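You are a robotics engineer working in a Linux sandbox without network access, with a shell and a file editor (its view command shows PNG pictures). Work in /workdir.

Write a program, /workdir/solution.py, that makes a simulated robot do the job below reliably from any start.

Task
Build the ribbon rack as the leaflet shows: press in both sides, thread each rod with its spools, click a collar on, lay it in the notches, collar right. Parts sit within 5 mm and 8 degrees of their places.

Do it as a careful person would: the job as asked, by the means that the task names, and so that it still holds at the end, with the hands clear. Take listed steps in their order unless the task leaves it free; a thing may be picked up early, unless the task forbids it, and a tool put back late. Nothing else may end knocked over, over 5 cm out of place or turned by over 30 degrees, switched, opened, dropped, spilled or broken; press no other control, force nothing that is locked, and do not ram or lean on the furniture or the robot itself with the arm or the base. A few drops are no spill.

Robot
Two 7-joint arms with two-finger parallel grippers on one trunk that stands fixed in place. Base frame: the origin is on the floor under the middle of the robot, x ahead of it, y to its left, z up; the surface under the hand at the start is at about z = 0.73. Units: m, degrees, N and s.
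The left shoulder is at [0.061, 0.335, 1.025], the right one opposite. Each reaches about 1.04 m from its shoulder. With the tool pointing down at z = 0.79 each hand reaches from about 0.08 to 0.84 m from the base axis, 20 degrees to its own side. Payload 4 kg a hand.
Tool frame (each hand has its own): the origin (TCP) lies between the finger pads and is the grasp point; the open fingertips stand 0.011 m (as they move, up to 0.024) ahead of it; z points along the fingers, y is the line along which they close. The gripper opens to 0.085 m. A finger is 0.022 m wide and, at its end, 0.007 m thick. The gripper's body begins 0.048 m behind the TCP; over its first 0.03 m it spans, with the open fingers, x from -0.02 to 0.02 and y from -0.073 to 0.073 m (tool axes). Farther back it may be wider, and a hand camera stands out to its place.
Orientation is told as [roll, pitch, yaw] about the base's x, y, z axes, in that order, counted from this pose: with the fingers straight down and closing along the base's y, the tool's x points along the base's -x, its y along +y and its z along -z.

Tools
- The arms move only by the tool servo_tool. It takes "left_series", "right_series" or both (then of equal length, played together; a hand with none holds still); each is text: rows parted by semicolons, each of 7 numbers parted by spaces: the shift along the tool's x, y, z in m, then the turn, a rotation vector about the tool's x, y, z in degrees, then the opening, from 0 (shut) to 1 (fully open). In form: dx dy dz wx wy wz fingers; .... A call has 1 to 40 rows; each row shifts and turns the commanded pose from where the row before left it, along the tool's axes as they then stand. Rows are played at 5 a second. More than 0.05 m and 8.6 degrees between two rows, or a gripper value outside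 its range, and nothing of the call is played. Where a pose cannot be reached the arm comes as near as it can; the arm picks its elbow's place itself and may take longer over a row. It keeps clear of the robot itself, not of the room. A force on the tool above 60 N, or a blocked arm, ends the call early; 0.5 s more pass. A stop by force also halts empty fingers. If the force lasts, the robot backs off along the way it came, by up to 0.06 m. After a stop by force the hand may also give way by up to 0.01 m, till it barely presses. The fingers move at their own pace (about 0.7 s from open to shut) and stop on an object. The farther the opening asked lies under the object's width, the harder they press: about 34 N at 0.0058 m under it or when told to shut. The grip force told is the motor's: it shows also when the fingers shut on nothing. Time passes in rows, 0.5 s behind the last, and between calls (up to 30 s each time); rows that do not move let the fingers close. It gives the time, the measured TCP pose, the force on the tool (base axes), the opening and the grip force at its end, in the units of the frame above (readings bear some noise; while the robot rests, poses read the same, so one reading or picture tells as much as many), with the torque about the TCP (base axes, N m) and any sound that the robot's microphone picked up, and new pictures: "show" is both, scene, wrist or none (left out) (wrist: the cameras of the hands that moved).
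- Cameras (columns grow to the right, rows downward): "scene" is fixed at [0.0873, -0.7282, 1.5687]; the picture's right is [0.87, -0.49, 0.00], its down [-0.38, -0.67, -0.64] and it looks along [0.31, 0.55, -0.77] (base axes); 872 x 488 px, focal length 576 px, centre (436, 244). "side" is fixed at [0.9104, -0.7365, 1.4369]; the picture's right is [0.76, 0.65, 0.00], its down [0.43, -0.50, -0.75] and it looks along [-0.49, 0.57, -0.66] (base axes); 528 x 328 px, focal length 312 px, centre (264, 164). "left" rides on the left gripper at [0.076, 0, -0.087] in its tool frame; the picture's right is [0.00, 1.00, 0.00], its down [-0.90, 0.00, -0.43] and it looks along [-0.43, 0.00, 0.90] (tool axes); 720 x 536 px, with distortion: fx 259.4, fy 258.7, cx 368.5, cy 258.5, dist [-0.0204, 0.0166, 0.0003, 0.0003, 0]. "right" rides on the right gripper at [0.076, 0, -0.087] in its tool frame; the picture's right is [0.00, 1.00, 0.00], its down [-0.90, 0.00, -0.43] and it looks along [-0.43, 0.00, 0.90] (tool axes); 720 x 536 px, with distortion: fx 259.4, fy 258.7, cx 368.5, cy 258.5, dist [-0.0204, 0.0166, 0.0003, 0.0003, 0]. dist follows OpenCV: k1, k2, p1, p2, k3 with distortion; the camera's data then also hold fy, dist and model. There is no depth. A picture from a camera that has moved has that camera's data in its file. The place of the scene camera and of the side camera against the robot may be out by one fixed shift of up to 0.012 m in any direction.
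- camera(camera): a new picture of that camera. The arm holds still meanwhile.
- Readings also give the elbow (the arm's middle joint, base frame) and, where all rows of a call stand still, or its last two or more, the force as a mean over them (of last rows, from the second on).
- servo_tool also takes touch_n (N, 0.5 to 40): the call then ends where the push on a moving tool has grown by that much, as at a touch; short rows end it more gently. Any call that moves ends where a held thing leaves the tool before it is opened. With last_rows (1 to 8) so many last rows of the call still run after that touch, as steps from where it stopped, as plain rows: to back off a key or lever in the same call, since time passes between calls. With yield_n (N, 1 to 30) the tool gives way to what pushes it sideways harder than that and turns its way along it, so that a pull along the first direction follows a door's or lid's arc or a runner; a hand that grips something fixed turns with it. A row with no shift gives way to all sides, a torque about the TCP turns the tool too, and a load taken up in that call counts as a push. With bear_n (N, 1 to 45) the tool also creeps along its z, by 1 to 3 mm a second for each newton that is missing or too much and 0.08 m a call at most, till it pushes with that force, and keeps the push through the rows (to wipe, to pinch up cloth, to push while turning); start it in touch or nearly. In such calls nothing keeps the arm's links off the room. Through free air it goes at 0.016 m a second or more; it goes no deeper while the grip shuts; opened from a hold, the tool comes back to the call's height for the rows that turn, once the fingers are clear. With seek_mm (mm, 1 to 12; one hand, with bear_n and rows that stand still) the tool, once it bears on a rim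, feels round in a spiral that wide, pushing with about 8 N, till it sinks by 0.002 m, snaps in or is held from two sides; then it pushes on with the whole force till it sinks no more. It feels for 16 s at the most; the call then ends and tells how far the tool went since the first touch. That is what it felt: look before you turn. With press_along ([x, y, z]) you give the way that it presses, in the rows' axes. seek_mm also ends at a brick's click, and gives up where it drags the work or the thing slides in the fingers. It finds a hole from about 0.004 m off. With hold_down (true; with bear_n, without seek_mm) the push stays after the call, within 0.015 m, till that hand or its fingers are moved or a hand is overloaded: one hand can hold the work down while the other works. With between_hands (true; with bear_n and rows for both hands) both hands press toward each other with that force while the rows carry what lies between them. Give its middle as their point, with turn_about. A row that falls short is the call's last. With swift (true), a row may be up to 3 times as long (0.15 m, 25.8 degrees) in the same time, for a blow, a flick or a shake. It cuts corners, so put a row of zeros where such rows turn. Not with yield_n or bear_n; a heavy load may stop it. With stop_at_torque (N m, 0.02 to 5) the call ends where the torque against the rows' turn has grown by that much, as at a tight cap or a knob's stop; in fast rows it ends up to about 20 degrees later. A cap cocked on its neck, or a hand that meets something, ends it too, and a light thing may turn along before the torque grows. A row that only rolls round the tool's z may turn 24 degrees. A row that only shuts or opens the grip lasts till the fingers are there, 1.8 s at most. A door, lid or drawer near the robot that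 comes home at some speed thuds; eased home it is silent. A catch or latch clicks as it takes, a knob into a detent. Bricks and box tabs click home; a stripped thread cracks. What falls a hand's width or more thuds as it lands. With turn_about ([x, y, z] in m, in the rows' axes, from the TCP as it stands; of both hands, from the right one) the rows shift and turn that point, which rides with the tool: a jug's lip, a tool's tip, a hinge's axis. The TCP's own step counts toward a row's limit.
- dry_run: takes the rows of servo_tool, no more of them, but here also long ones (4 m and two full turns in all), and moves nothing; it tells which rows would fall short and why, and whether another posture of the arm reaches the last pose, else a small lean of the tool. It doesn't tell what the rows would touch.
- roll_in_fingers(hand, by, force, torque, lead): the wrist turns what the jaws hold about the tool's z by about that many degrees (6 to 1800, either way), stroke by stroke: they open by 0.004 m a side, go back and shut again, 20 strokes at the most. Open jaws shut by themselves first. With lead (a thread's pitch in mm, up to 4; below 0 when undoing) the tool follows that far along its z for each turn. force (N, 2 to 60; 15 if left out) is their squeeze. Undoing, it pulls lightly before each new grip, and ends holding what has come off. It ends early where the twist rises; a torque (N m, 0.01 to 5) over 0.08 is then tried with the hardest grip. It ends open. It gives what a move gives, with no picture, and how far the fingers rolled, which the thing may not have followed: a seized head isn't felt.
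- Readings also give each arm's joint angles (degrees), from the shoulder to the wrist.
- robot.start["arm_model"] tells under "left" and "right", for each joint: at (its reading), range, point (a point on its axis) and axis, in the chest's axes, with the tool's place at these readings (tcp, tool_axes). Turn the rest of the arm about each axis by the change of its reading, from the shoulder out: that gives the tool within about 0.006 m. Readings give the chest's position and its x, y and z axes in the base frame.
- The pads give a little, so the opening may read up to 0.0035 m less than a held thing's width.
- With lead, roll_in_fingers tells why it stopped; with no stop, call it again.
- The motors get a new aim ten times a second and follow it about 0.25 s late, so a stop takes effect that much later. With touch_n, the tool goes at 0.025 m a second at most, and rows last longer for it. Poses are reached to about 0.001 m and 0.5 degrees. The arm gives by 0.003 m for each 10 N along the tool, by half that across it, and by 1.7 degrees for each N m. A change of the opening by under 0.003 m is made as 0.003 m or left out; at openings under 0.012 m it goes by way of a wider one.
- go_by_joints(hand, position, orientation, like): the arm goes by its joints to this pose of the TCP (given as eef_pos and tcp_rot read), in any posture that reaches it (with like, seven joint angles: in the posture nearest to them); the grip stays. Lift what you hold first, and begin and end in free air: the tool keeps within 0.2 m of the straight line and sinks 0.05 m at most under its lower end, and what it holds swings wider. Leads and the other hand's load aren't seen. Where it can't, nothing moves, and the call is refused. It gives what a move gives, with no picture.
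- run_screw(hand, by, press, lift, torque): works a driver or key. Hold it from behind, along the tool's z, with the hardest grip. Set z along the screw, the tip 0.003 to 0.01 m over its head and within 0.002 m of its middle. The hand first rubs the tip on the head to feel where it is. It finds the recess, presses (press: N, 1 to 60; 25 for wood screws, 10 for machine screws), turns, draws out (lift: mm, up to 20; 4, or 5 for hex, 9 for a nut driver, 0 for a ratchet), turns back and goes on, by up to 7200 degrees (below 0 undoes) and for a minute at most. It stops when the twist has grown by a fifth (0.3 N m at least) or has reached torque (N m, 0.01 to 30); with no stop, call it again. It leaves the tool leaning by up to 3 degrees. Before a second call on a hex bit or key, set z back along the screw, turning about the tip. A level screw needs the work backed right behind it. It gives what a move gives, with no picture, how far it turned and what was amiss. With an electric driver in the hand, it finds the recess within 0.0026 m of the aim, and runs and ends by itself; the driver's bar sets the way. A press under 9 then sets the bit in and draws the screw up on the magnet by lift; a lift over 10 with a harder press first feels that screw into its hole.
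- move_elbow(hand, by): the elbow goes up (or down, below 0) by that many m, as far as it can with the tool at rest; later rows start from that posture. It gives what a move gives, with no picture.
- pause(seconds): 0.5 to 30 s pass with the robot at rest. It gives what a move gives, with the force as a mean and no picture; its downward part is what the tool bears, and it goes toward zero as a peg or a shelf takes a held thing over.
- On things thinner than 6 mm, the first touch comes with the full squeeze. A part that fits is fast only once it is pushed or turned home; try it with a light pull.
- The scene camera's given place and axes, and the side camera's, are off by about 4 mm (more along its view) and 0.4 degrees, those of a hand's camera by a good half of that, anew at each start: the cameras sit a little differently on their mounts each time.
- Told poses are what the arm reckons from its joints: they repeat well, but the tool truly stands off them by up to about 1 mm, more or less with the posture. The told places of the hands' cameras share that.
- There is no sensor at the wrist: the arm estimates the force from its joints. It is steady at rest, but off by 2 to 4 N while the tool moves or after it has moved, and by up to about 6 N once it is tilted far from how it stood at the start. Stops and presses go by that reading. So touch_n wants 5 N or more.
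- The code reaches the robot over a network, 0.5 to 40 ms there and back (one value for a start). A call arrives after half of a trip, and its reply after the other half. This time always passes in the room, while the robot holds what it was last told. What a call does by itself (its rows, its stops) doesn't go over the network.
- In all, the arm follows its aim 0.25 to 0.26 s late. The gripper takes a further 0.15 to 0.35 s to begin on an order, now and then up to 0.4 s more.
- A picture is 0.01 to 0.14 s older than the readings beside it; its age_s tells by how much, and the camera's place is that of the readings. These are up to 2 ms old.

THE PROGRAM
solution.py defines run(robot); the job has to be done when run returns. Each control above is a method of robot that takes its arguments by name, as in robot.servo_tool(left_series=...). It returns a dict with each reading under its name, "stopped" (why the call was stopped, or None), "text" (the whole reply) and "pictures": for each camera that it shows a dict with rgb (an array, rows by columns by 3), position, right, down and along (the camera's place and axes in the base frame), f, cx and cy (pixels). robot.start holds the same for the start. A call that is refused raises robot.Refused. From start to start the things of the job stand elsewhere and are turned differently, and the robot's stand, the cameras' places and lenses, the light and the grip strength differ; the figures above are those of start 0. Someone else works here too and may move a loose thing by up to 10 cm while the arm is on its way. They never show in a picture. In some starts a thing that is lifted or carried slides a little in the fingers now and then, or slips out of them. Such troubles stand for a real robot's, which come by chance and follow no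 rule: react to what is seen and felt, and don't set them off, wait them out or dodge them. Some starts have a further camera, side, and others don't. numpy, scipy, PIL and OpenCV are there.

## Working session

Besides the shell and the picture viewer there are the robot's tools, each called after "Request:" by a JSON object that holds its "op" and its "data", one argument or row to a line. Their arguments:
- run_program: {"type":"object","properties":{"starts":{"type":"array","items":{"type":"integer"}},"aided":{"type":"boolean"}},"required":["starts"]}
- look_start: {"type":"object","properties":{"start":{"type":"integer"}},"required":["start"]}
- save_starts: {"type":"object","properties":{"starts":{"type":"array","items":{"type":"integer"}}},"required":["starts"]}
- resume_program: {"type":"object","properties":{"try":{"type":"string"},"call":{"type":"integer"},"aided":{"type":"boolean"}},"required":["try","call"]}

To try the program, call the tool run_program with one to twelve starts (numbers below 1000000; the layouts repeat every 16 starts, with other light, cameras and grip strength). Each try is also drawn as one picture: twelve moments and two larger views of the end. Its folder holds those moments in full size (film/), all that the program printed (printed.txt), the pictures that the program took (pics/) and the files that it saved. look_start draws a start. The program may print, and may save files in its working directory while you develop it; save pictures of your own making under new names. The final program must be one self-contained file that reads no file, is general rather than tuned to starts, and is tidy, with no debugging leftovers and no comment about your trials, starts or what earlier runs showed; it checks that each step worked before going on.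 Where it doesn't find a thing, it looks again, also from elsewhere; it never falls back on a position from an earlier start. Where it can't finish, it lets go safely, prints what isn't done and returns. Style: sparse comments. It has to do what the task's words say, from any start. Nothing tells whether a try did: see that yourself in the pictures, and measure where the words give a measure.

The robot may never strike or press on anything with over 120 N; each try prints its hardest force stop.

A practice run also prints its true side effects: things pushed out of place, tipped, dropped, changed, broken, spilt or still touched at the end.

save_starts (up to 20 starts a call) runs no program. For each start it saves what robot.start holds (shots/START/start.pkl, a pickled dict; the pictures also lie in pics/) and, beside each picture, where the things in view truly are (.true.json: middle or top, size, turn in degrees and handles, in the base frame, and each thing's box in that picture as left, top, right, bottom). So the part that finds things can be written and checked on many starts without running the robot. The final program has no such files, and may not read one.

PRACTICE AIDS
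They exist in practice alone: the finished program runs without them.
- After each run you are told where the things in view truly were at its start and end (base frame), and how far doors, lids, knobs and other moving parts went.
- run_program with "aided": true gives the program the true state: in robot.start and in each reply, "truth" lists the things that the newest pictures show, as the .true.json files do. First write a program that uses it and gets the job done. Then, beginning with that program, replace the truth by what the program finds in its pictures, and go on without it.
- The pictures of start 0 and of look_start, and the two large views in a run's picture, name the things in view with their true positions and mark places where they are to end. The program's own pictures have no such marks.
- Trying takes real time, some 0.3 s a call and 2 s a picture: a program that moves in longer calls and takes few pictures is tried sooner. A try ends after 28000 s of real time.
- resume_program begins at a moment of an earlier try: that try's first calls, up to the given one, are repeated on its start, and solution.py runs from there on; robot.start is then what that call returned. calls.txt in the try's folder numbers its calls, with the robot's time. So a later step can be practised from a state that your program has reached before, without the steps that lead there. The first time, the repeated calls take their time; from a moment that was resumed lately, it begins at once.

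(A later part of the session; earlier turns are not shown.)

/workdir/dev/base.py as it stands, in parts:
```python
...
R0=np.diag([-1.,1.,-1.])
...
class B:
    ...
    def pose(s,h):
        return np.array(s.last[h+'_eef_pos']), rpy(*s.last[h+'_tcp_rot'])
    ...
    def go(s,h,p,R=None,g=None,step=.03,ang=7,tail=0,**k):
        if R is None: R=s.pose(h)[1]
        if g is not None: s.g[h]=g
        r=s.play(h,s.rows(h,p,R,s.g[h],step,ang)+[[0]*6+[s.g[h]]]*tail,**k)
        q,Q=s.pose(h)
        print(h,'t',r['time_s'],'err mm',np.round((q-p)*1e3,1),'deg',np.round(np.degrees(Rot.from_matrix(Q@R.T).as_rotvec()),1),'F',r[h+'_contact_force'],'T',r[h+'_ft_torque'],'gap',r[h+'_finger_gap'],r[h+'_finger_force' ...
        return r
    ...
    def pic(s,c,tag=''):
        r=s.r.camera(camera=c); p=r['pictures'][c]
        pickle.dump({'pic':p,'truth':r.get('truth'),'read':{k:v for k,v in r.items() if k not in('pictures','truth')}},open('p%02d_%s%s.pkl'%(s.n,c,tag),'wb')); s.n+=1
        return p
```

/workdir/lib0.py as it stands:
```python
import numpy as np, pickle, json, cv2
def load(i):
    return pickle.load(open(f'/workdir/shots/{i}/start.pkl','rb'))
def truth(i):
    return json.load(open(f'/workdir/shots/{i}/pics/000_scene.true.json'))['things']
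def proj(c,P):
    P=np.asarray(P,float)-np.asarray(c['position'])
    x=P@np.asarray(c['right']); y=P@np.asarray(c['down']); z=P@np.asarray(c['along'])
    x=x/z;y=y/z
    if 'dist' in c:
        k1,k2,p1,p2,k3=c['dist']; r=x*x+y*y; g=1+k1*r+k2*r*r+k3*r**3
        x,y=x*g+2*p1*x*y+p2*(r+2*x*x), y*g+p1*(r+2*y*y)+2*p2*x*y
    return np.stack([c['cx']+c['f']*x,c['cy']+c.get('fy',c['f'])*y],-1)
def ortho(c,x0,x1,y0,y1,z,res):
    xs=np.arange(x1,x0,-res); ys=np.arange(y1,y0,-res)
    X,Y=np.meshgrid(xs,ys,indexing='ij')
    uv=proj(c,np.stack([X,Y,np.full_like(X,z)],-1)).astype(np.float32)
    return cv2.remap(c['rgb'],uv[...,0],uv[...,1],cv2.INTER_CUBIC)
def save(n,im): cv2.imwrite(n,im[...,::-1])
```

```bash
cd /workdir; ls -R runs/002_start4 | head -80; head -c 3500 runs/002_start4/printed.txt; cat runs/002_start4/calls.txt | head -20
```

```text
runs/002_start4:
calls.txt
film
film.png
p00_right.pkl
p01_right.pkl
p02_right.pkl
p03_right.pkl
p04_right.pkl
p05_right.pkl
p06_right.pkl
p07_right.pkl
p08_right.pkl
p09_right.pkl
p10_right.pkl
p11_left.pkl
p12_left.pkl
p13_scene.pkl
pics
printed.txt
solution.py

runs/002_start4/film:
00_0s.png
01_6s.png
02_6s.png
03_12s.png
04_18s.png
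05_18s.png
06_24s.png
07_24s.png
08_30s.png
09_30s.png
10_30s.png
11_30s.png

runs/002_start4/pics:
000_left.json
000_left.png
000_right.json
000_right.png
000_scene.json
000_scene.png
000_side.json
000_side.png
001_left.json
001_left.png
004_right.json
004_right.png
007_right.json
007_right.png
009_right.json
009_right.png
011_right.json
011_right.png
014_right.json
014_right.png
016_right.json
016_right.png
018_right.json
018_right.png
021_right.json
021_right.png
023_right.json
023_right.png
025_right.json
025_right.png
028_right.json
028_right.png
031_left.json
031_left.png
034_left.json
034_left.png
035_scene.json
035_scene.png
dict_keys(['stopped', 'text', 'time_s', 'left_eef_pos', 'left_tcp_rot', 'left_contact_force', 'left_ft_torque', 'left_finger_gap', 'left_finger_force', 'left_joint angles', 'left_elbow', 'right_eef_pos', 'right_tcp_rot', 'right_contact_force', 'right_ft_torque', 'right_finger_gap', 'right_finger_force', 'right_joint angles', 'right_elbow', 'chest position', 'chest axes', 'truth', 'pictures', 'arm_model'])
<class 'list'>
dict_keys(['stopped', 'text', 'taken', 'truth', 'pictures'])
taken
left t 1.3 err mm [0.  0.5 0.1] deg [0. 0. 0.] F [-0.1, 0.4, 0.1] T [-0.17, 0.03, -0.04] gap 0.0851 0.0 [-31.0, 42.4, -72.0, 82.3, 40.2, 83.8, 139.6]
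time_s: 1.3
left_eef_pos: [0.529, 0.2755, 1.0001]
left_tcp_rot: [0.0, 0.0, 0.0]
left_contact_force: [-0.1, 0.4, 0.1]
left_ft_torque: [-0.17, 0.03, -0.04]
left_finger_gap: 0.0851
left_finger_force: 0.0
left_joint angles: [-31.0, 42.4, -72.0, 82.3, 40.2, 83.8, 139.6]
left_elbow: [0.294, 0.4819, 1.3391]
right_eef_pos: [0.4305, -0.1616, 1.0724]
right_tcp_rot: [0.0, 0.0, 0.1]
right_contact_force: [-0.3, -0.5, 0.2]
right_ft_torque: [0.1, -0.06, 0.01]
right_finger_gap: 0.0851
right_finger_force: 0.1
right_joint angles: [-7.9, 18.3, -44.6, 85.2, 12.9, 81.7, 143.0]
right_elbow: [0.1858, -0.3551, 1.4259]
left joints allow a turn about the tool's z of: [50.0, -360.0]
chest position: [0.0, -0.0, 1.0248]
chest axes: [[1.0, 0.0, 0.0], [0.0, 1.0, 0.0], [0.0, 0.0, 1.0]]
right t 4.6 err mm [-0.2  0.1  0.1] deg [-0.1 -0.1 -0.2] F [-3.6, -0.4, 1.9] T [0.37, -0.4, 0.02] gap 0.0851 0.0 [21.3, 34.2, -0.6, 96.2, 84.8, 17.0, 81.2]
right t 6.4 err mm [ 0.1 -0.6  0.3] deg [0.1 0.3 0.3] F [-2.8, -1.1, 0.8] T [0.33, -0.45, 0.05] gap 0.0851 0.0 [7.2, 33.9, -21.0, 80.1, 58.8, 30.9, 118.0]
right t 8.3 err mm [ 0.8 -0.  -0.7] deg [-0.1 -0.1 -0.1] F [-3.6, -1.6, 0.4] T [0.37, -0.59, 0.12] gap 0.0851 0.1 [27.2, 39.6, -7.7, 86.2, 76.1, 29.3, 87.0]
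right t 10.0 err mm [-0.2  0.3  0.1] deg [-0.1 -0.1 -0.2] F [-3.7, -0.5, 0.5] T [0.4, -0.48, -0.01] gap 0.0851 0.1 [20.1, 39.1, -18.4, 70.3, 60.0, 39.9, 112.7]
right t 11.9 err mm [-0.3 -0.1  0.2] deg [-0.1 -0.1 -0.2] F [-2.1, -2.7, 0.3] T [0.51, -0.45, 0.3] gap 0.0851 0.0 [34.7, 46.7, -10.9, 71.9, 69.0, 40.1, 92.9]
right t 13.7 err mm [ 0.3 -0.6  0. ] deg [0.3 0.1 0.4] F [-2.8, 0.5, 1.0] T [0.22, -0.4, -0.08] gap 0.0851 0.0 [29.8, 47.1, -18.6, 54.8, 58.5, 49.5, 114.4]
right t 15.6 err mm [-0.2  0.5  0.4] deg [-0.1  0.2  0. ] F [-3.0, -2.2, 0.1] T [0.47, -0.49, 0.23] gap 0.0851 0.1 [28.6, 33.4, -8.9, 91.3, 73.3, 31.7, 88.2]
right t 18.1 err mm [ 0.6 -0.  -0.2] deg [ 0.2 -0.4  0. ] F [-0.5, -1.0, 0.0] T [0.15, -0.03, -0.04] gap 0.0851 0.1 [13.5, 60.6, -37.1, 47.9, 32.5, 78.8, 139.4]
right t 20.0 err mm [-0.5  0.1  0.8] deg [ 0.   0.1 -0.1] F [0.3, -1.9, 0.4] T [0.27, 0.05, 0.07] gap 0.0851 0.1 [-2.5, 50.7, -39.4, 65.2, 30.7, 74.0, 145.5]
right t 22.8 err mm [ 19.7  38.3 -19.6] deg [ -0.2   0.1 -36.9] F [1.2, -1.3, 0.2] T [0.14, 0.22, 0.07] gap 0.0851 0.0 [-17.6, 81.9, -116.3, 73.3, 89.5, 117.6, 175.4]
right t 23.5 err mm [18.4 18.  69.3] deg [-43.   14.8 -34.8] F [-1.0, 0.0, 0.9] T [-0.04, -0.05, 0.07] gap 0.0851 0.0 [-18.1, 82.2, -116.5, 73.7, 89.1, 117.2, 175.3]
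right t 26.1 err mm [ 0.6 -0.3  0.1] deg [-0.2 -0.1  0.1] F [-1.5, -1.7, 0.5] T [0.24, -0.21, 0.09] gap 0.0851 0.1 [-32.8, 59.6, -92.6, 72.0, 61.7, 101.2, 137.4]
left t 27.9 err mm [-0.1 -0.3 -0.2] deg [0.1 0.  0. ] F [-1.0, 1.2, 0.2] T [-0.24, -0.18, 0.06] gap 0.0851 0.1 [-10.0, 53.3, -62.8, 65.3, 45.7, 85.3, 135.8]
left t 29.9 err mm [0.21 0.1 s camera
2 1.3 s servo_tool
3 4.6 s servo_tool
4 4.7 s camera
5 6.4 s servo_tool
6 6.4 s camera
7 8.3 s servo_tool
8 8.3 s camera
9 10.0 s servo_tool
10 10.0 s camera
11 11.9 s servo_tool
12 11.9 s camera
13 13.7 s servo_tool
14 13.7 s camera
15 15.6 s servo_tool
16 15.6 s camera
17 18.1 s servo_tool
18 18.1 s camera
19 20.0 s servo_tool
20 20.0 s camera
```

```bash
cd /workdir; cat > mont.py <<'E'
import sys,cv2,numpy as np
# mont.py out cols scale files...
out,cols,sc=sys.argv[1],int(sys.argv[2]),float(sys.argv[3])
ims=[cv2.imread(f) for f in sys.argv[4:]]
ims=[cv2.resize(m,None,fx=sc,fy=sc,interpolation=cv2.INTER_CUBIC if sc>1 else cv2.INTER_AREA) for m in ims]
h=max(m.shape[0] for m in ims); w=max(m.shape[1] for m in ims)
rows=(len(ims)+cols-1)//cols
o=np.zeros((rows*h,cols*w,3),np.uint8)
for i,(m,f) in enumerate(zip(ims,sys.argv[4:])):
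    m=cv2.putText(m,f.split('/')[-1][:-4],(4,14),0,.5,(0,255,255),1)
    o[i//cols*h:i//cols*h+m.shape[0],i%cols*w:i%cols*w+m.shape[1]]=m
cv2.imwrite(out,o)
E
cd runs/002_start4/pics; python3 /workdir/mont.py /workdir/v/m.png 3 0.9 004_right.png 007_right.png 009_right.png 011_right.png 014_right.png 016_right.png;  python3 /workdir/mont.py /workdir/v/m2.png 2 1.2 021_right.png 023_right.png 031_left.png 034_left.png
```

```text
(no output)
```

View /workdir/v/m.png

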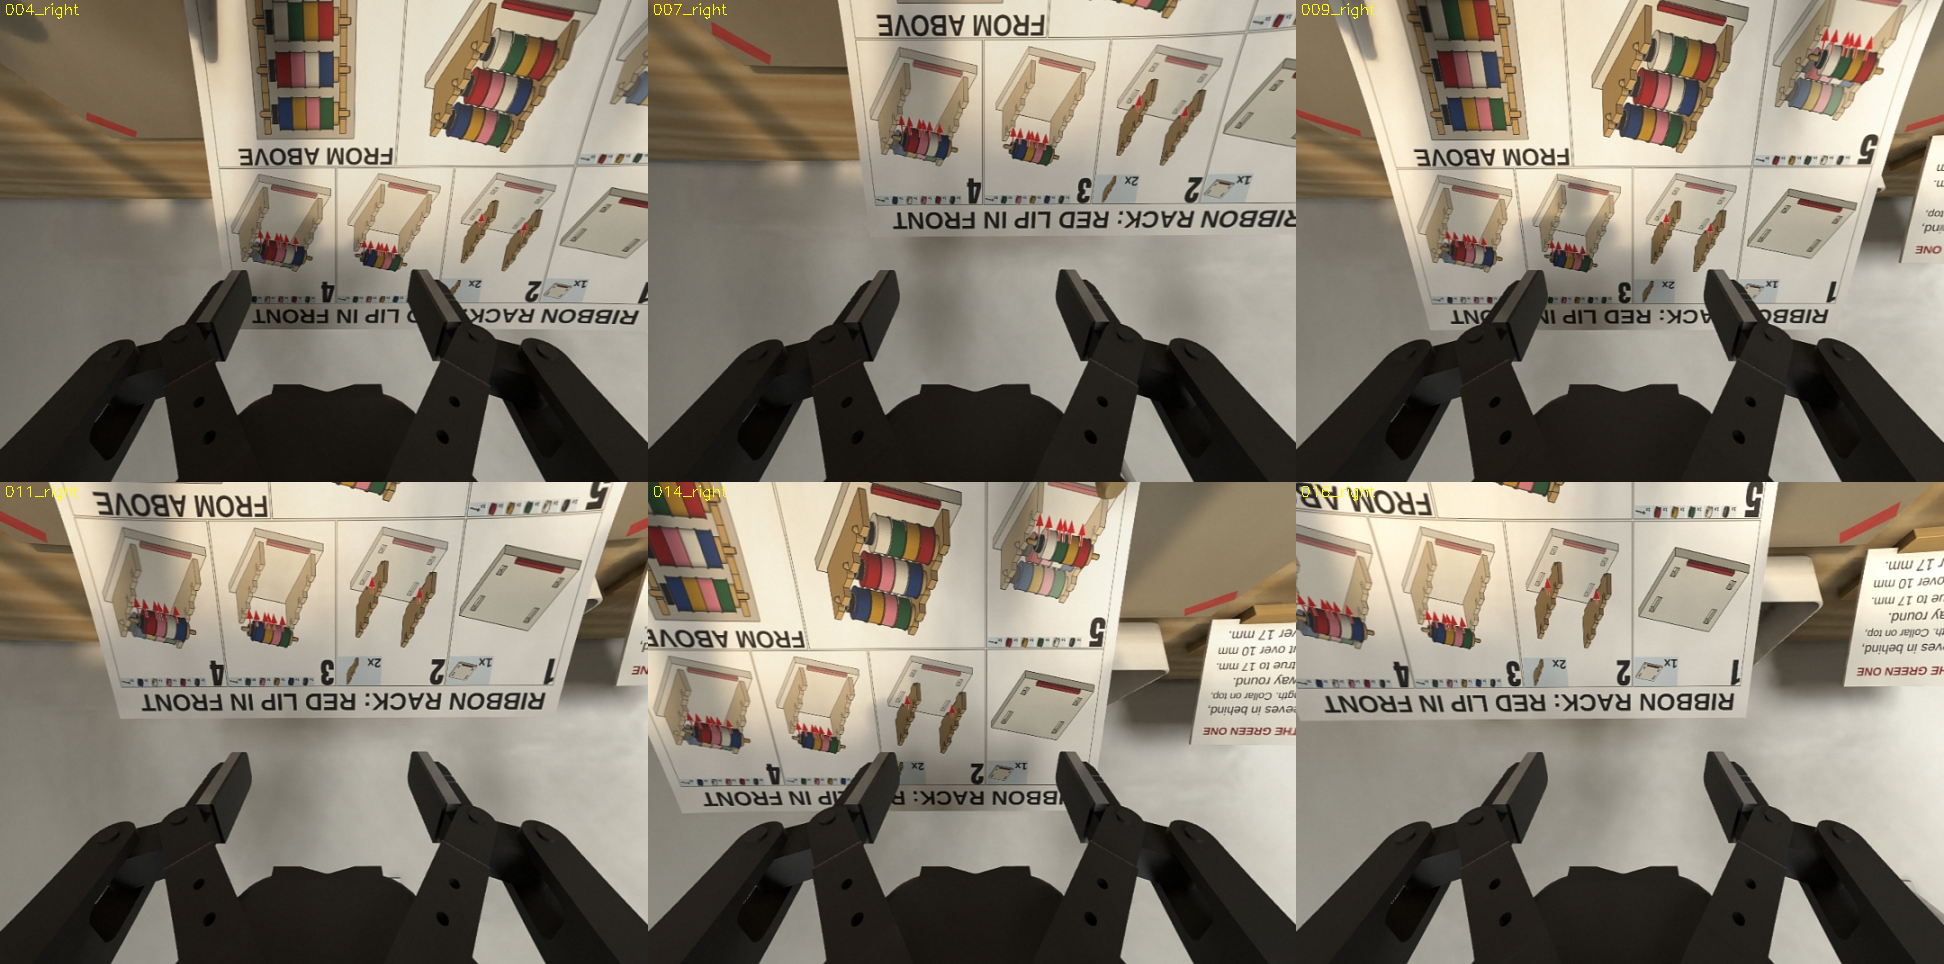

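View /workdir/v/m2.png

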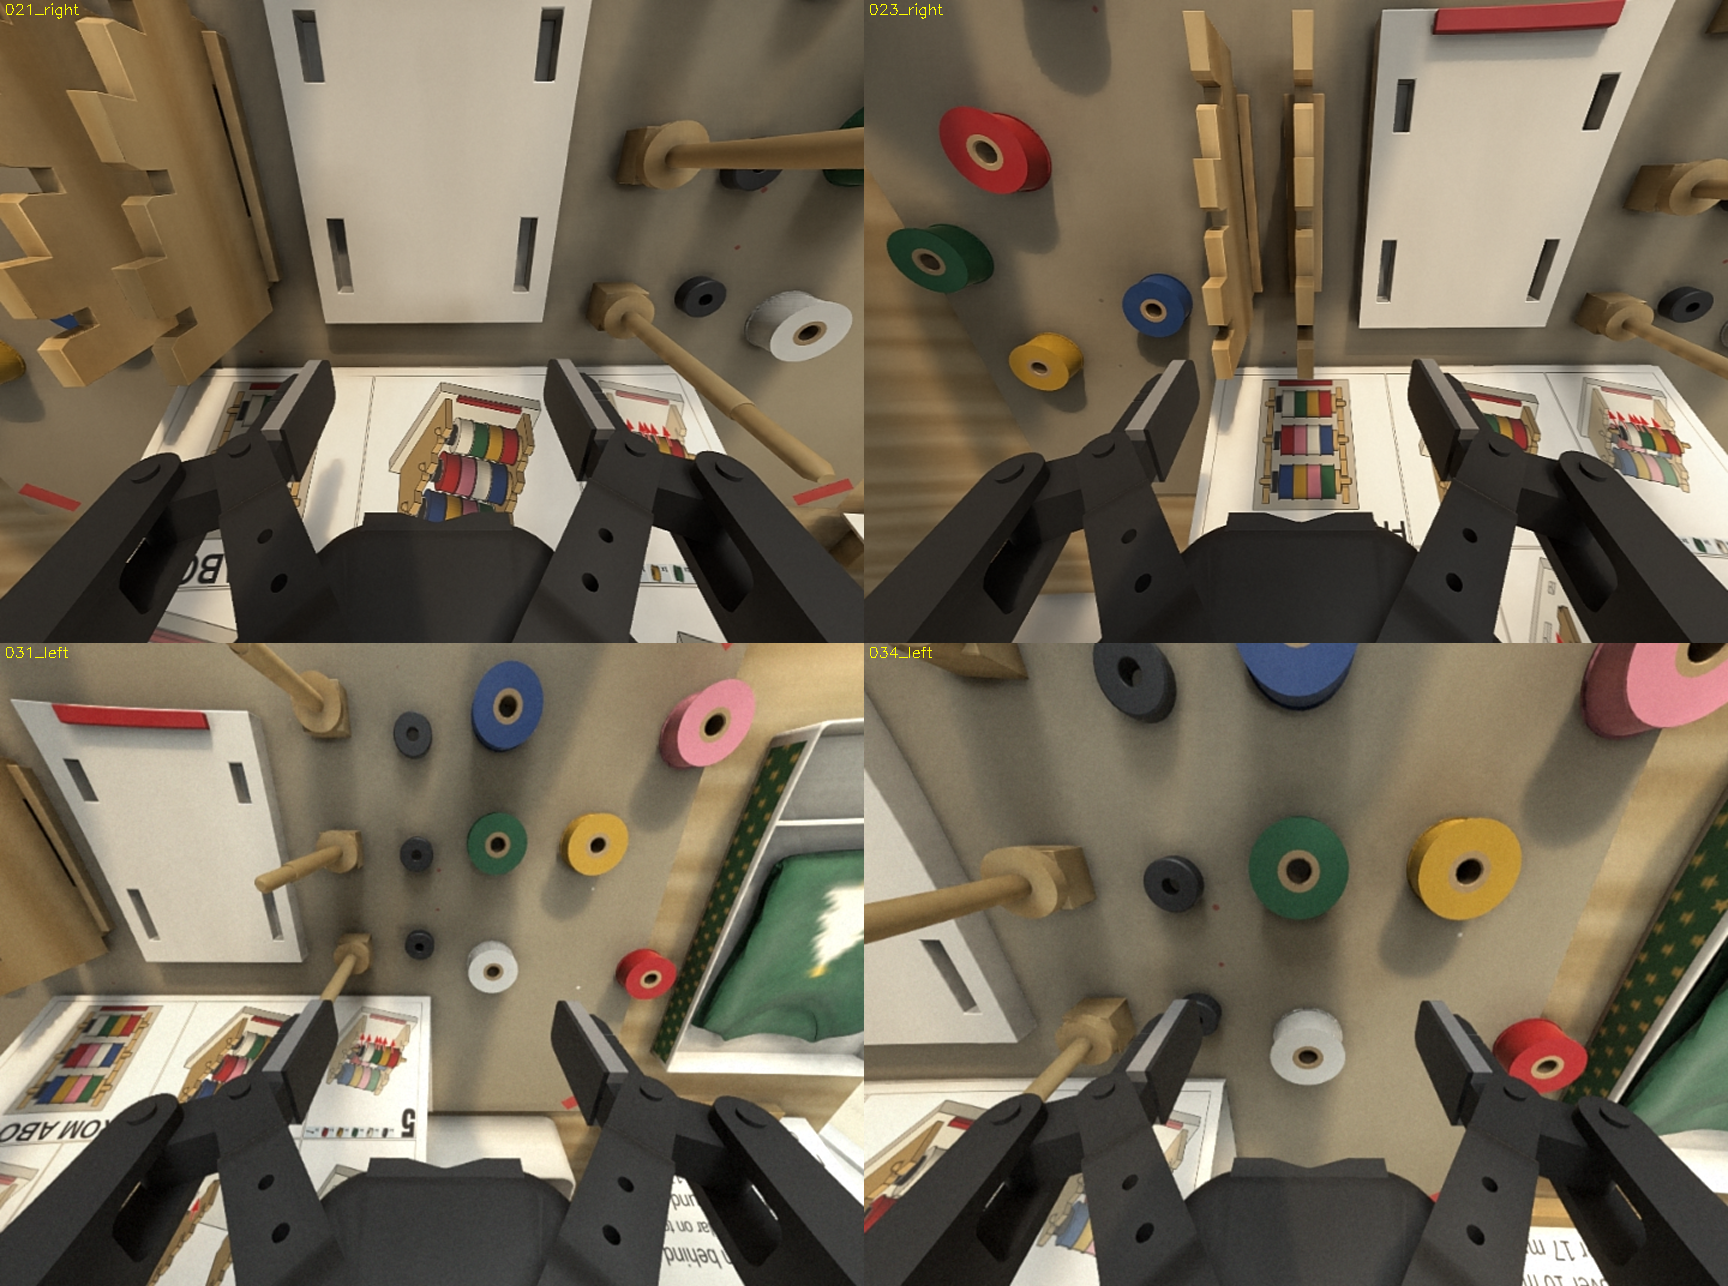

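```bash
cd /workdir; python3 -c "
from lib0 import *
p='runs/002_start4/pics/'
a=cv2.imread(p+'009_right.png')[::-1,::-1][220:,40:680]
b=cv2.imread(p+'011_right.png')[::-1,::-1][260:,40:680]
cv2.imwrite('v/m.png',cv2.resize(np.vstack([b,a]),None,fx=2.6,fy=2.6,interpolation=cv2.INTER_CUBIC))
ims=[]
for i in range(16):
    d=load(i); s=[t for t in truth(i) if 'side' in t['name']][0]['centre']
    c=d['pictures']['right']
    u,v=np.meshgrid(np.linspace(.14,-.08,300),np.linspace(.2,0,300))
    P=np.stack([s[0]+.155+v*.5,s[1]+u,.74+v*.866],-1)
    row=[]
    for k in ('right','left'):
        c=d['pictures'][k]
        uv=proj(c,P).astype(np.float32)
        row.append(cv2.remap(c['rgb'],uv[...,0],uv[...,1],cv2.INTER_CUBIC)[:,30:-30])
    ims.append(cv2.putText(np.hstack(row),str(i),(5,25),0,.9,(255,0,0),2))
save('v/o.png',np.vstack([np.hstack(ims[k:k+4]) for k in range(0,16,4)]))
"
```

```text
(no output)
```

View /workdir/v/m.png

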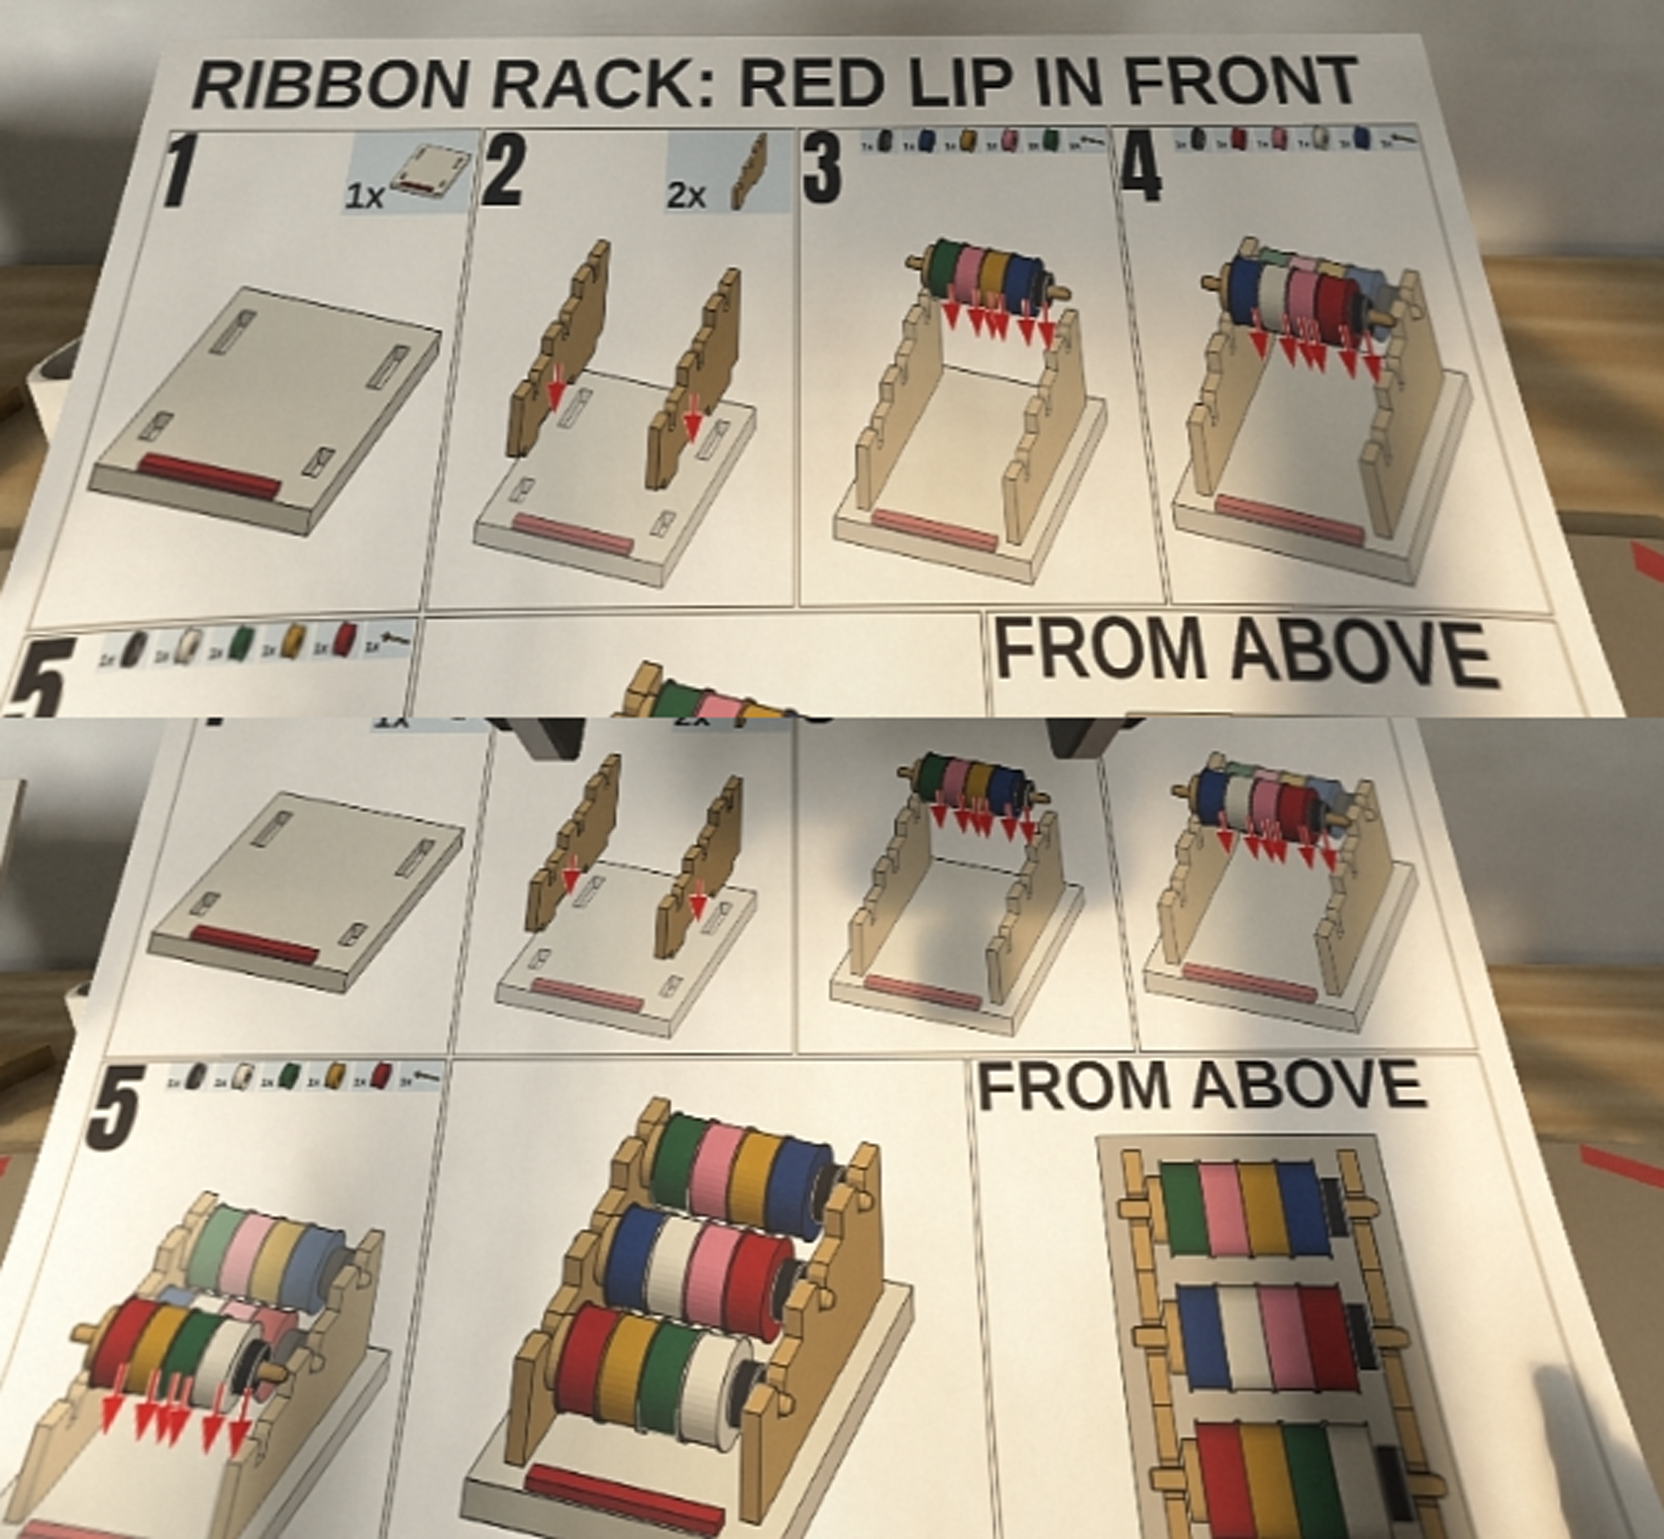

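View /workdir/v/o.png

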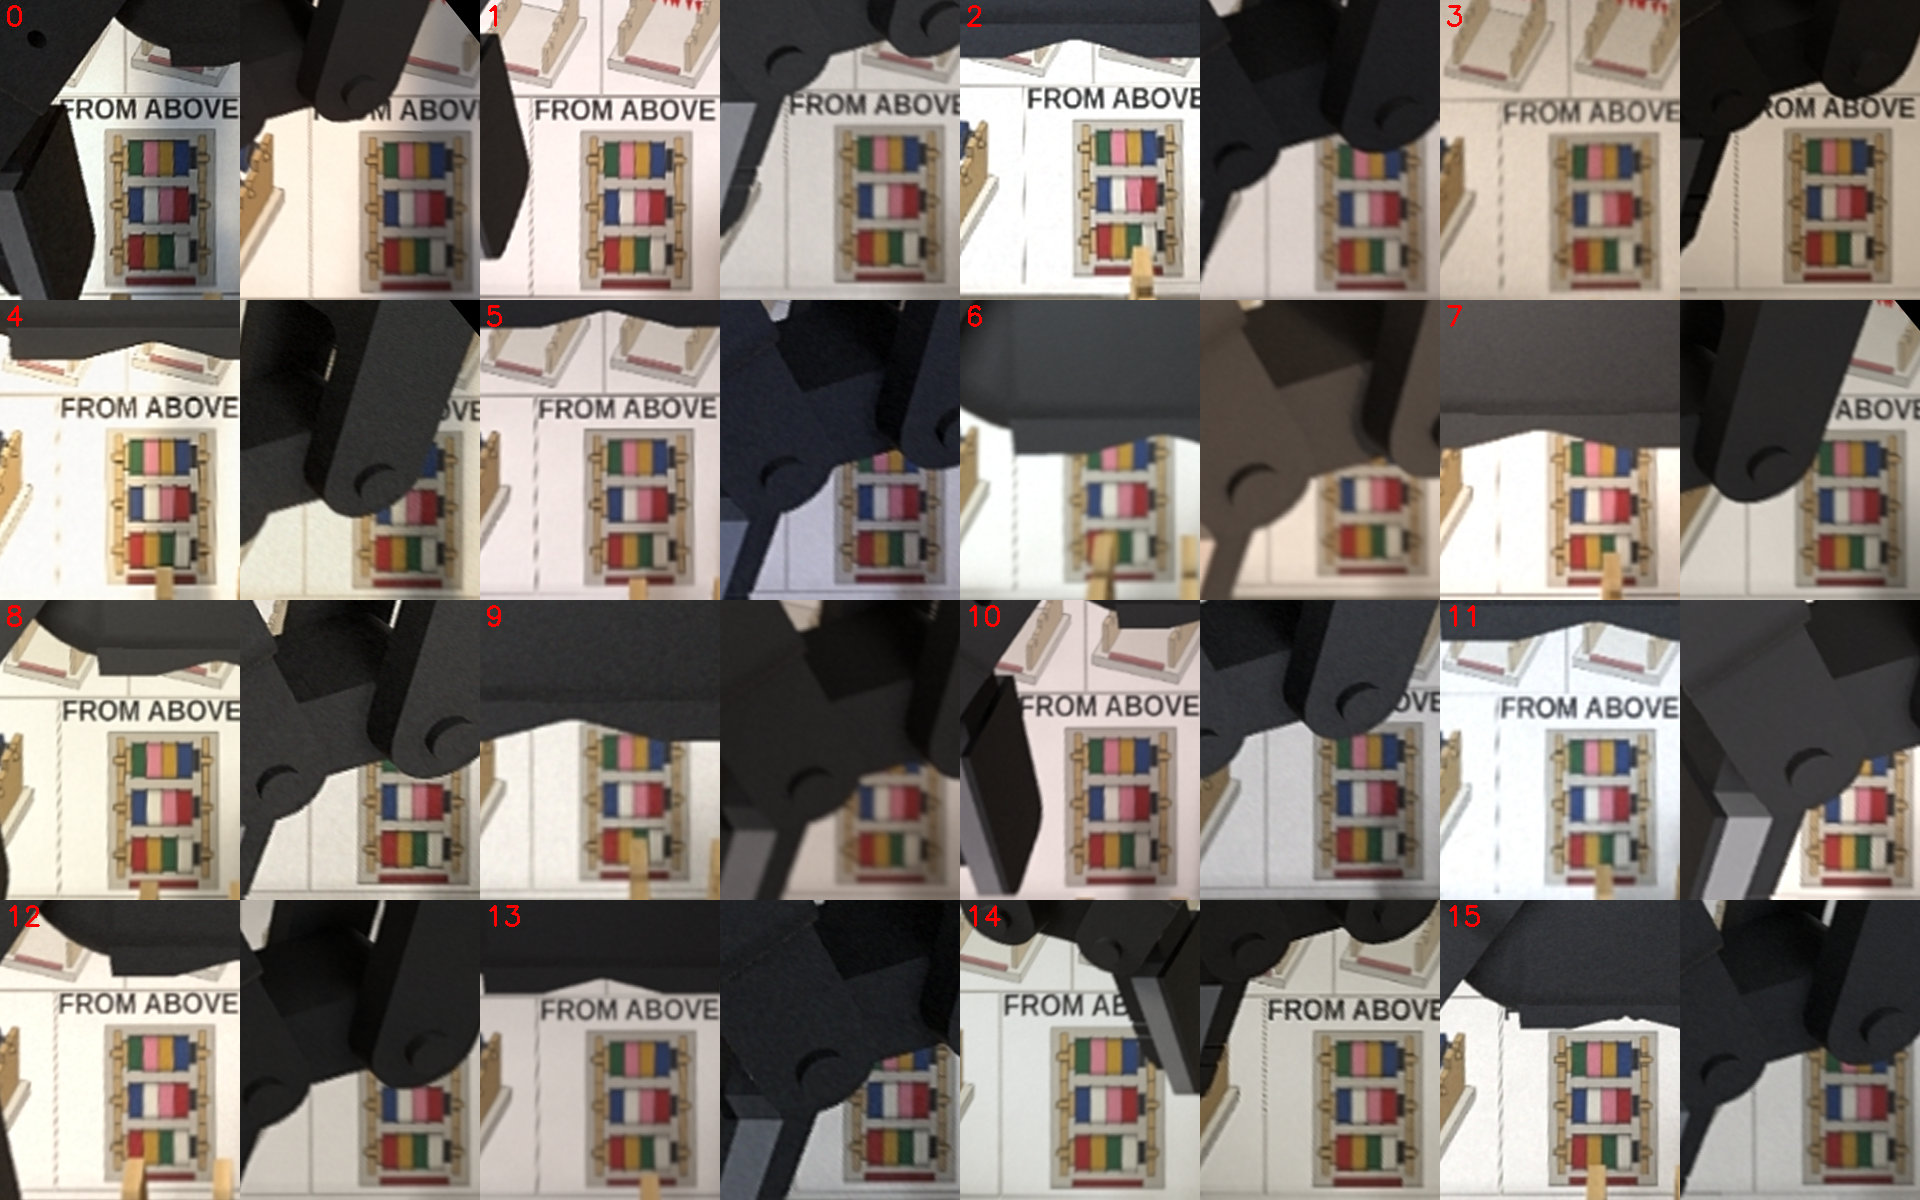

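```bash
cd /workdir; cat > dev/kin0.py <<'E'
def rotm(a,t):
    K=np.array([[0,-a[2],a[1]],[a[2],0,-a[0]],[-a[1],a[0],0]])
    return np.eye(3)+np.sin(t)*K+(1-np.cos(t))*K@K
class Kin:
    def __init__(s,start,h):
        m=start['arm_model'][h]; C=np.array(start['chest axes']).T; c=np.array(start['chest position'])
        s.q0=np.radians(m['at']); s.lim=np.radians(m['range'])
        s.pt=np.array(m['point'])@C.T+c; s.ax=np.array(m['axis'])@C.T; s.ax/=np.linalg.norm(s.ax,axis=1)[:,None]
        s.p=C@m['tcp']+c; s.R=C@np.array(m['tool_axes']).T
    def fk(s,q):
        R=np.eye(3); t=np.zeros(3); P=[];A=[]
        for i in range(7):
            P.append(R@s.pt[i]+t); A.append(R@s.ax[i])
            Q=rotm(s.ax[i],q[i]-s.q0[i]); t=t+R@(s.pt[i]-Q@s.pt[i]); R=R@Q
        return R@s.p+t,R@s.R,np.array(P),np.array(A)
    def ik(s,p,R,q):
        q=np.array(q,float)
        for it in range(150):
            x,Q,P,A=s.fk(q)
            e=np.r_[p-x,.3*Rot.from_matrix(R@Q.T).as_rotvec()]
            J=np.vstack([np.cross(A,x-P).T,.3*A.T])
            Ji=J.T@np.linalg.inv(J@J.T+1e-4*np.eye(6))
            mid=s.lim.mean(1); half=(s.lim[:,1]-s.lim[:,0])/2
            g=-((q-mid)/half)**5*.3+np.r_[np.cross(A[:3],P[3]-P[:3])[:,2],0,0,0,0]*.5
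            d=Ji@e+(np.eye(7)-Ji@J)@g*(it<120)
            q=np.clip(q+d*min(1,.3/np.abs(d).max()),s.lim[:,0]+.02,s.lim[:,1]-.02)
        return q,np.linalg.norm(e)
    def best(s,p,R):
        out=[]
        for j7 in (-2,0,2):
            for j5 in (-1,1):
                q,e=s.ik(p,R,[0,.6,0,1.4,j5*.3,1.2,j7])
                if e<1e-3:
                    m=np.minimum(q-s.lim[:,0],s.lim[:,1]-q).min()
                    out.append((min(m,.4)+(q[5]>0)*.2+s.fk(q)[2][3][2],list(q)))
        return np.array(max(out)[1]) if out else None
def lean(az,t,top=True):
    """hand stands toward azimuth az, t degrees off vertical; camera on top or below"""
    a=np.radians(az); t=np.radians(t)
    u=np.array([np.cos(a),np.sin(a),0]); z=-(u*np.sin(t)+np.array([0,0,np.cos(t)]))
    x=(-u*np.cos(t)+np.array([0,0,np.sin(t)]))*(1 if top else -1)
    return np.c_[x,np.cross(z,x),z]
def gj(b,h,p,R):
    k=b.k[h]; q=k.best(np.array(p),R)
    if q is None: print('NO IK',h,p); return None
    e=Rot.from_matrix(R@R0).as_euler('xyz',degrees=True)
    t0=b.last['time_s']; q0=b.last[h+'_joint angles']
    try: r=b.r.go_by_joints(hand=h,position=[float(v) for v in p],orientation=[float(v) for v in e],like=[float(v) for v in np.degrees(q)])
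    except b.r.Refused as x: print('REFUSED',x); return None
    b.last=r; pp,Q=b.pose(h)
    print('GJ',h,'dt %.1f'%(r['time_s']-t0),'from',q0,'want',np.degrees(q).round(),'got',r[h+'_joint angles'],'err',((pp-p)*1e3).round(1),r['stopped'],'fkerr',((k.fk(np.radians(r[h+'_joint angles']))[0]-pp)*1e3).round(1))
    return r
def setup(robot):
    b=B(robot); b.k={h:Kin(robot.start,h) for h in('left','right')}; return b
E
cat > dev/e2.py <<'E'
def run(robot):
    b=setup(robot)
    s=np.array([.579,-.175,0])
    P=lambda x,y,z: s+np.array([x,y,z])
    r=gj(b,'left',P(-.1,.5,1.05),lean(150,35)); print(r['text'])
    def shot(h,p,R,via=None):
        if via is not None:
            if gj(b,h,via,R) is None: return
        b.go(h,p,R,tail=2); b.pic(h)
    # right hand: base and sides
    shot('right',P(-.0,.13,.90),lean(180,35),P(-.05,.13,1.02))
    shot('right',P(-.07,.13,.80),lean(180,35))
    shot('right',P(.03,.12,.80),lean(180,30))
    b.go('right',P(-.05,.1,1.0))
    shot('right',P(-.03,-.02,.88),lean(180,35))
    b.go('right',P(-.05,-.05,1.0))
    shot('right',P(.0,-.09,.85),lean(-90,60,False),P(0,-.15,1.0))
    shot('right',P(.0,-.07,.83),lean(-90,60,False))
    b.go('right',P(-.05,-.15,1.0))
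    shot('right',P(.0,.1,.95),lean(-90,30),P(-.05,0,1.02))
    shot('right',P(.0,.1,.95),lean(-135,30))
    shot('right',P(-.03,.1,.95),lean(140,20))
    b.go('right',P(-.1,-.2,1.05),lean(180,30))
    # left hand: rods
    shot('left',P(-.11,.33,.84),lean(90,60,False),P(-.11,.38,1.0))
    shot('left',P(-.11,.30,.82),lean(90,65,False))
    shot('left',P(-.11,.29,.89),lean(90,65,False))
    b.go('left',P(-.11,.38,1.0))
    shot('left',P(-.11,.345,.79),lean(90,38),P(-.11,.38,1.0))
    shot('left',P(-.11,.395,.79),lean(90,38))
    shot('left',P(-.11,.26,.92),lean(90,38))
    shot('left',P(-.03,.26,.97),lean(135,38))
    shot('left',P(-.03,.2,.97),lean(180,30))
    print(robot.dry_run(left_series='0 0 0.3 0 0 0 1; 0 0 0.3 0 0 0 1;0 0 0 0 0 170 1'))
    b.pic('scene')
E
cat dev/base.py dev/kin0.py dev/e2.py > solution.py
```

```text
(no output)
```

Request:
{"op": "run_program", "data": {
  "starts": [4],
  "aided": true
}}

```text
start 4: the program ran to its end; ended at 90 s after 47 calls; force stops 0; side effects: none; picture: runs/003_start4/film.png
truly, at the start (base frame, m): spool rod middle [0.469, 0.085, 0.815], turned -90.0 degrees; red ribbon spool middle [0.543, -0.385, 0.75], turned 146.0 degrees; gold ribbon spool middle [0.564, 0.305, 0.75], turned -90.0 degrees; green ribbon spool middle [0.617, -0.46, 0.75], turned 85.0 degrees; white ribbon spool middle [0.687, 0.225, 0.75], turned 83.0 degrees; spool rod middle [0.569, 0.085, 0.815], turned -90.0 degrees; blue ribbon spool middle [0.469, 0.22, 0.75], turned -90.0 degrees; white ribbon spool middle [0.454, -0.467, 0.75], turned 38.0 degrees; pink ribbon spool middle [0.481, 0.371, 0.75], turned 67.0 degrees; red ribbon spool middle [0.695, 0.388, 0.75], turned -35.0 degrees; spool rod middle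 [0.669, 0.085, 0.815], turned -90.0 degrees; green ribbon spool middle [0.564, 0.22, 0.75], turned -90.0 degrees; pink ribbon spool middle [0.434, -0.313, 0.75], turned 121.0 degrees; gold ribbon spool middle [0.716, -0.416, 0.75], turned 141.0 degrees; blue ribbon spool middle [0.659, -0.3, 0.75], turned -90.0 degrees; stepped rack side middle [0.579, -0.175, 0.787], turned -90.0 degrees
truly, at the end (base frame, m): spool rod middle [0.469, 0.085, 0.815], turned -90.0 degrees; red ribbon spool middle [0.543, -0.385, 0.75], turned 146.0 degrees; gold ribbon spool middle [0.564, 0.305, 0.75], turned -90.0 degrees; green ribbon spool middle [0.617, -0.46, 0.75], turned 85.0 degrees; white ribbon spool middle [0.687, 0.225, 0.75], turned 83.0 degrees; spool rod middle [0.569, 0.085, 0.815], turned -90.0 degrees; blue ribbon spool middle [0.469, 0.22, 0.75], turned -90.0 degrees; white ribbon spool middle [0.454, -0.467, 0.75], turned 38.0 degrees; pink ribbon spool middle [0.481, 0.371, 0.75], turned 67.0 degrees; red ribbon spool middle [0.695, 0.388, 0.75], turned -35.0 degrees; spool rod middle [0.669, 0.085, 0.815], turned -90.0 degrees; green ribbon spool middle [0.564, 0.22, 0.75], turned -90.0 degrees; pink ribbon spool middle [0.434, -0.313, 0.75], turned 121.0 degrees; gold ribbon spool middle [0.716, -0.416, 0.75], turned 141.0 degrees; blue ribbon spool middle [0.659, -0.3, 0.75], turned -90.0 degrees; stepped rack side middle [0.579, -0.175, 0.787], turned -90.0 degrees
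w 2: joint 4 at its end (1 is at the shoulder); short by 0.041 m and 0.0 degrees; no clear posture reaches the last pose from here)', 'truth': [{'name': 'spool rod', 'centre': [0.469, 0.085, 0.815], 'size': [0.034, 0.034, 0.145], 'yaw': -90.0, 'tilt': 0, 'foot_top_z': [0.743, 0.888]}, {'name': 'red ribbon spool', 'centre': [0.543, -0.385, 0.75], 'size': [0.05, 0.05, 0.022], 'yaw': 146.0, 'tilt': 0, 'foot_top_z': [0.739, 0.761]}, {'name': 'gold ribbon spool', 'centre': [0.564, 0.305, 0.75], 'size': [0.05, 0.05, 0.022], 'yaw': -90.0, 'tilt': 0, 'foot_top_z': [0.739, 0.761]}, {'name': 'green ribbon spool', 'centre': [0.617, -0.46, 0.75], 'size': [0.05, 0.05, 0.022], 'yaw': 85.0, 'tilt': 0, 'foot_top_z': [0.739, 0.761]}, {'name': 'white ribbon spool', 'centre': [0.687, 0.225, 0.75], 'size': [0.05, 0.05, 0.022], 'yaw': 83.0, 'tilt': 0, 'foot_top_z': [0.739, 0.761]}, {'name': 'spool rod', 'centre': [0.569, 0.085, 0.815], 'size': [0.034, 0.034, 0.145], 'yaw': -90.0, 'tilt': 0, 'foot_top_z': [0.743, 0.888]}, {'name': 'blue ribbon spool', 'centre': [0.469, 0.22, 0.75], 'size': [0.05, 0.05, 0.022], 'yaw': -90.0, 'tilt': 0, 'foot_top_z': [0.739, 0.761]}, {'name': 'white ribbon spool', 'centre': [0.454, -0.467, 0.75], 'size': [0.05, 0.05, 0.022], 'yaw': 38.0, 'tilt': 0, 'foot_top_z': [0.739, 0.761]}, {'name': 'pink ribbon spool', 'centre': [0.481, 0.371, 0.75], 'size': [0.05, 0.05, 0.022], 'yaw': 67.0, 'tilt': 0, 'foot_top_z': [0.739, 0.761]}, {'name': 'red ribbon spool', 'centre': [0.695, 0.388, 0.75], 'size': [0.05, 0.05, 0.022], 'yaw': -35.0, 'tilt': 0, 'foot_top_z': [0.739, 0.761]}, {'name': 'spool rod', 'centre': [0.669, 0.085, 0.815], 'size': [0.034, 0.034, 0.145], 'yaw': -90.0, 'tilt': 0, 'foot_top_z': [0.743, 0.888]}, {'name': 'green ribbon spool', 'centre': [0.564, 0.22, 0.75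], 'size': [0.05, 0.05, 0.022], 'yaw': -90.0, 'tilt': 0, 'foot_top_z': [0.739, 0.761]}, {'name': 'pink ribbon spool', 'centre': [0.434, -0.313, 0.75], 'size': [0.05, 0.05, 0.022], 'yaw': 121.0, 'tilt': 0, 'foot_top_z': [0.739, 0.761]}, {'name': 'gold ribbon spool', 'centre': [0.716, -0.416, 0.75], 'size': [0.05, 0.05, 0.022], 'yaw': 141.0, 'tilt': 0, 'foot_top_z': [0.739, 0.761]}, {'name': 'blue ribbon spool', 'centre': [0.659, -0.3, 0.75], 'size': [0.05, 0.05, 0.022], 'yaw': -90.0, 'tilt': 0, 'foot_top_z': [0.739, 0.761]}, {'name': 'stepped rack side', 'centre': [0.579, -0.175, 0.787], 'size': [0.01, 0.184, 0.097], 'yaw': -90.0, 'tilt': 0, 'foot_top_z': [0.739, 0.836]}], 'pictures': {}}
```

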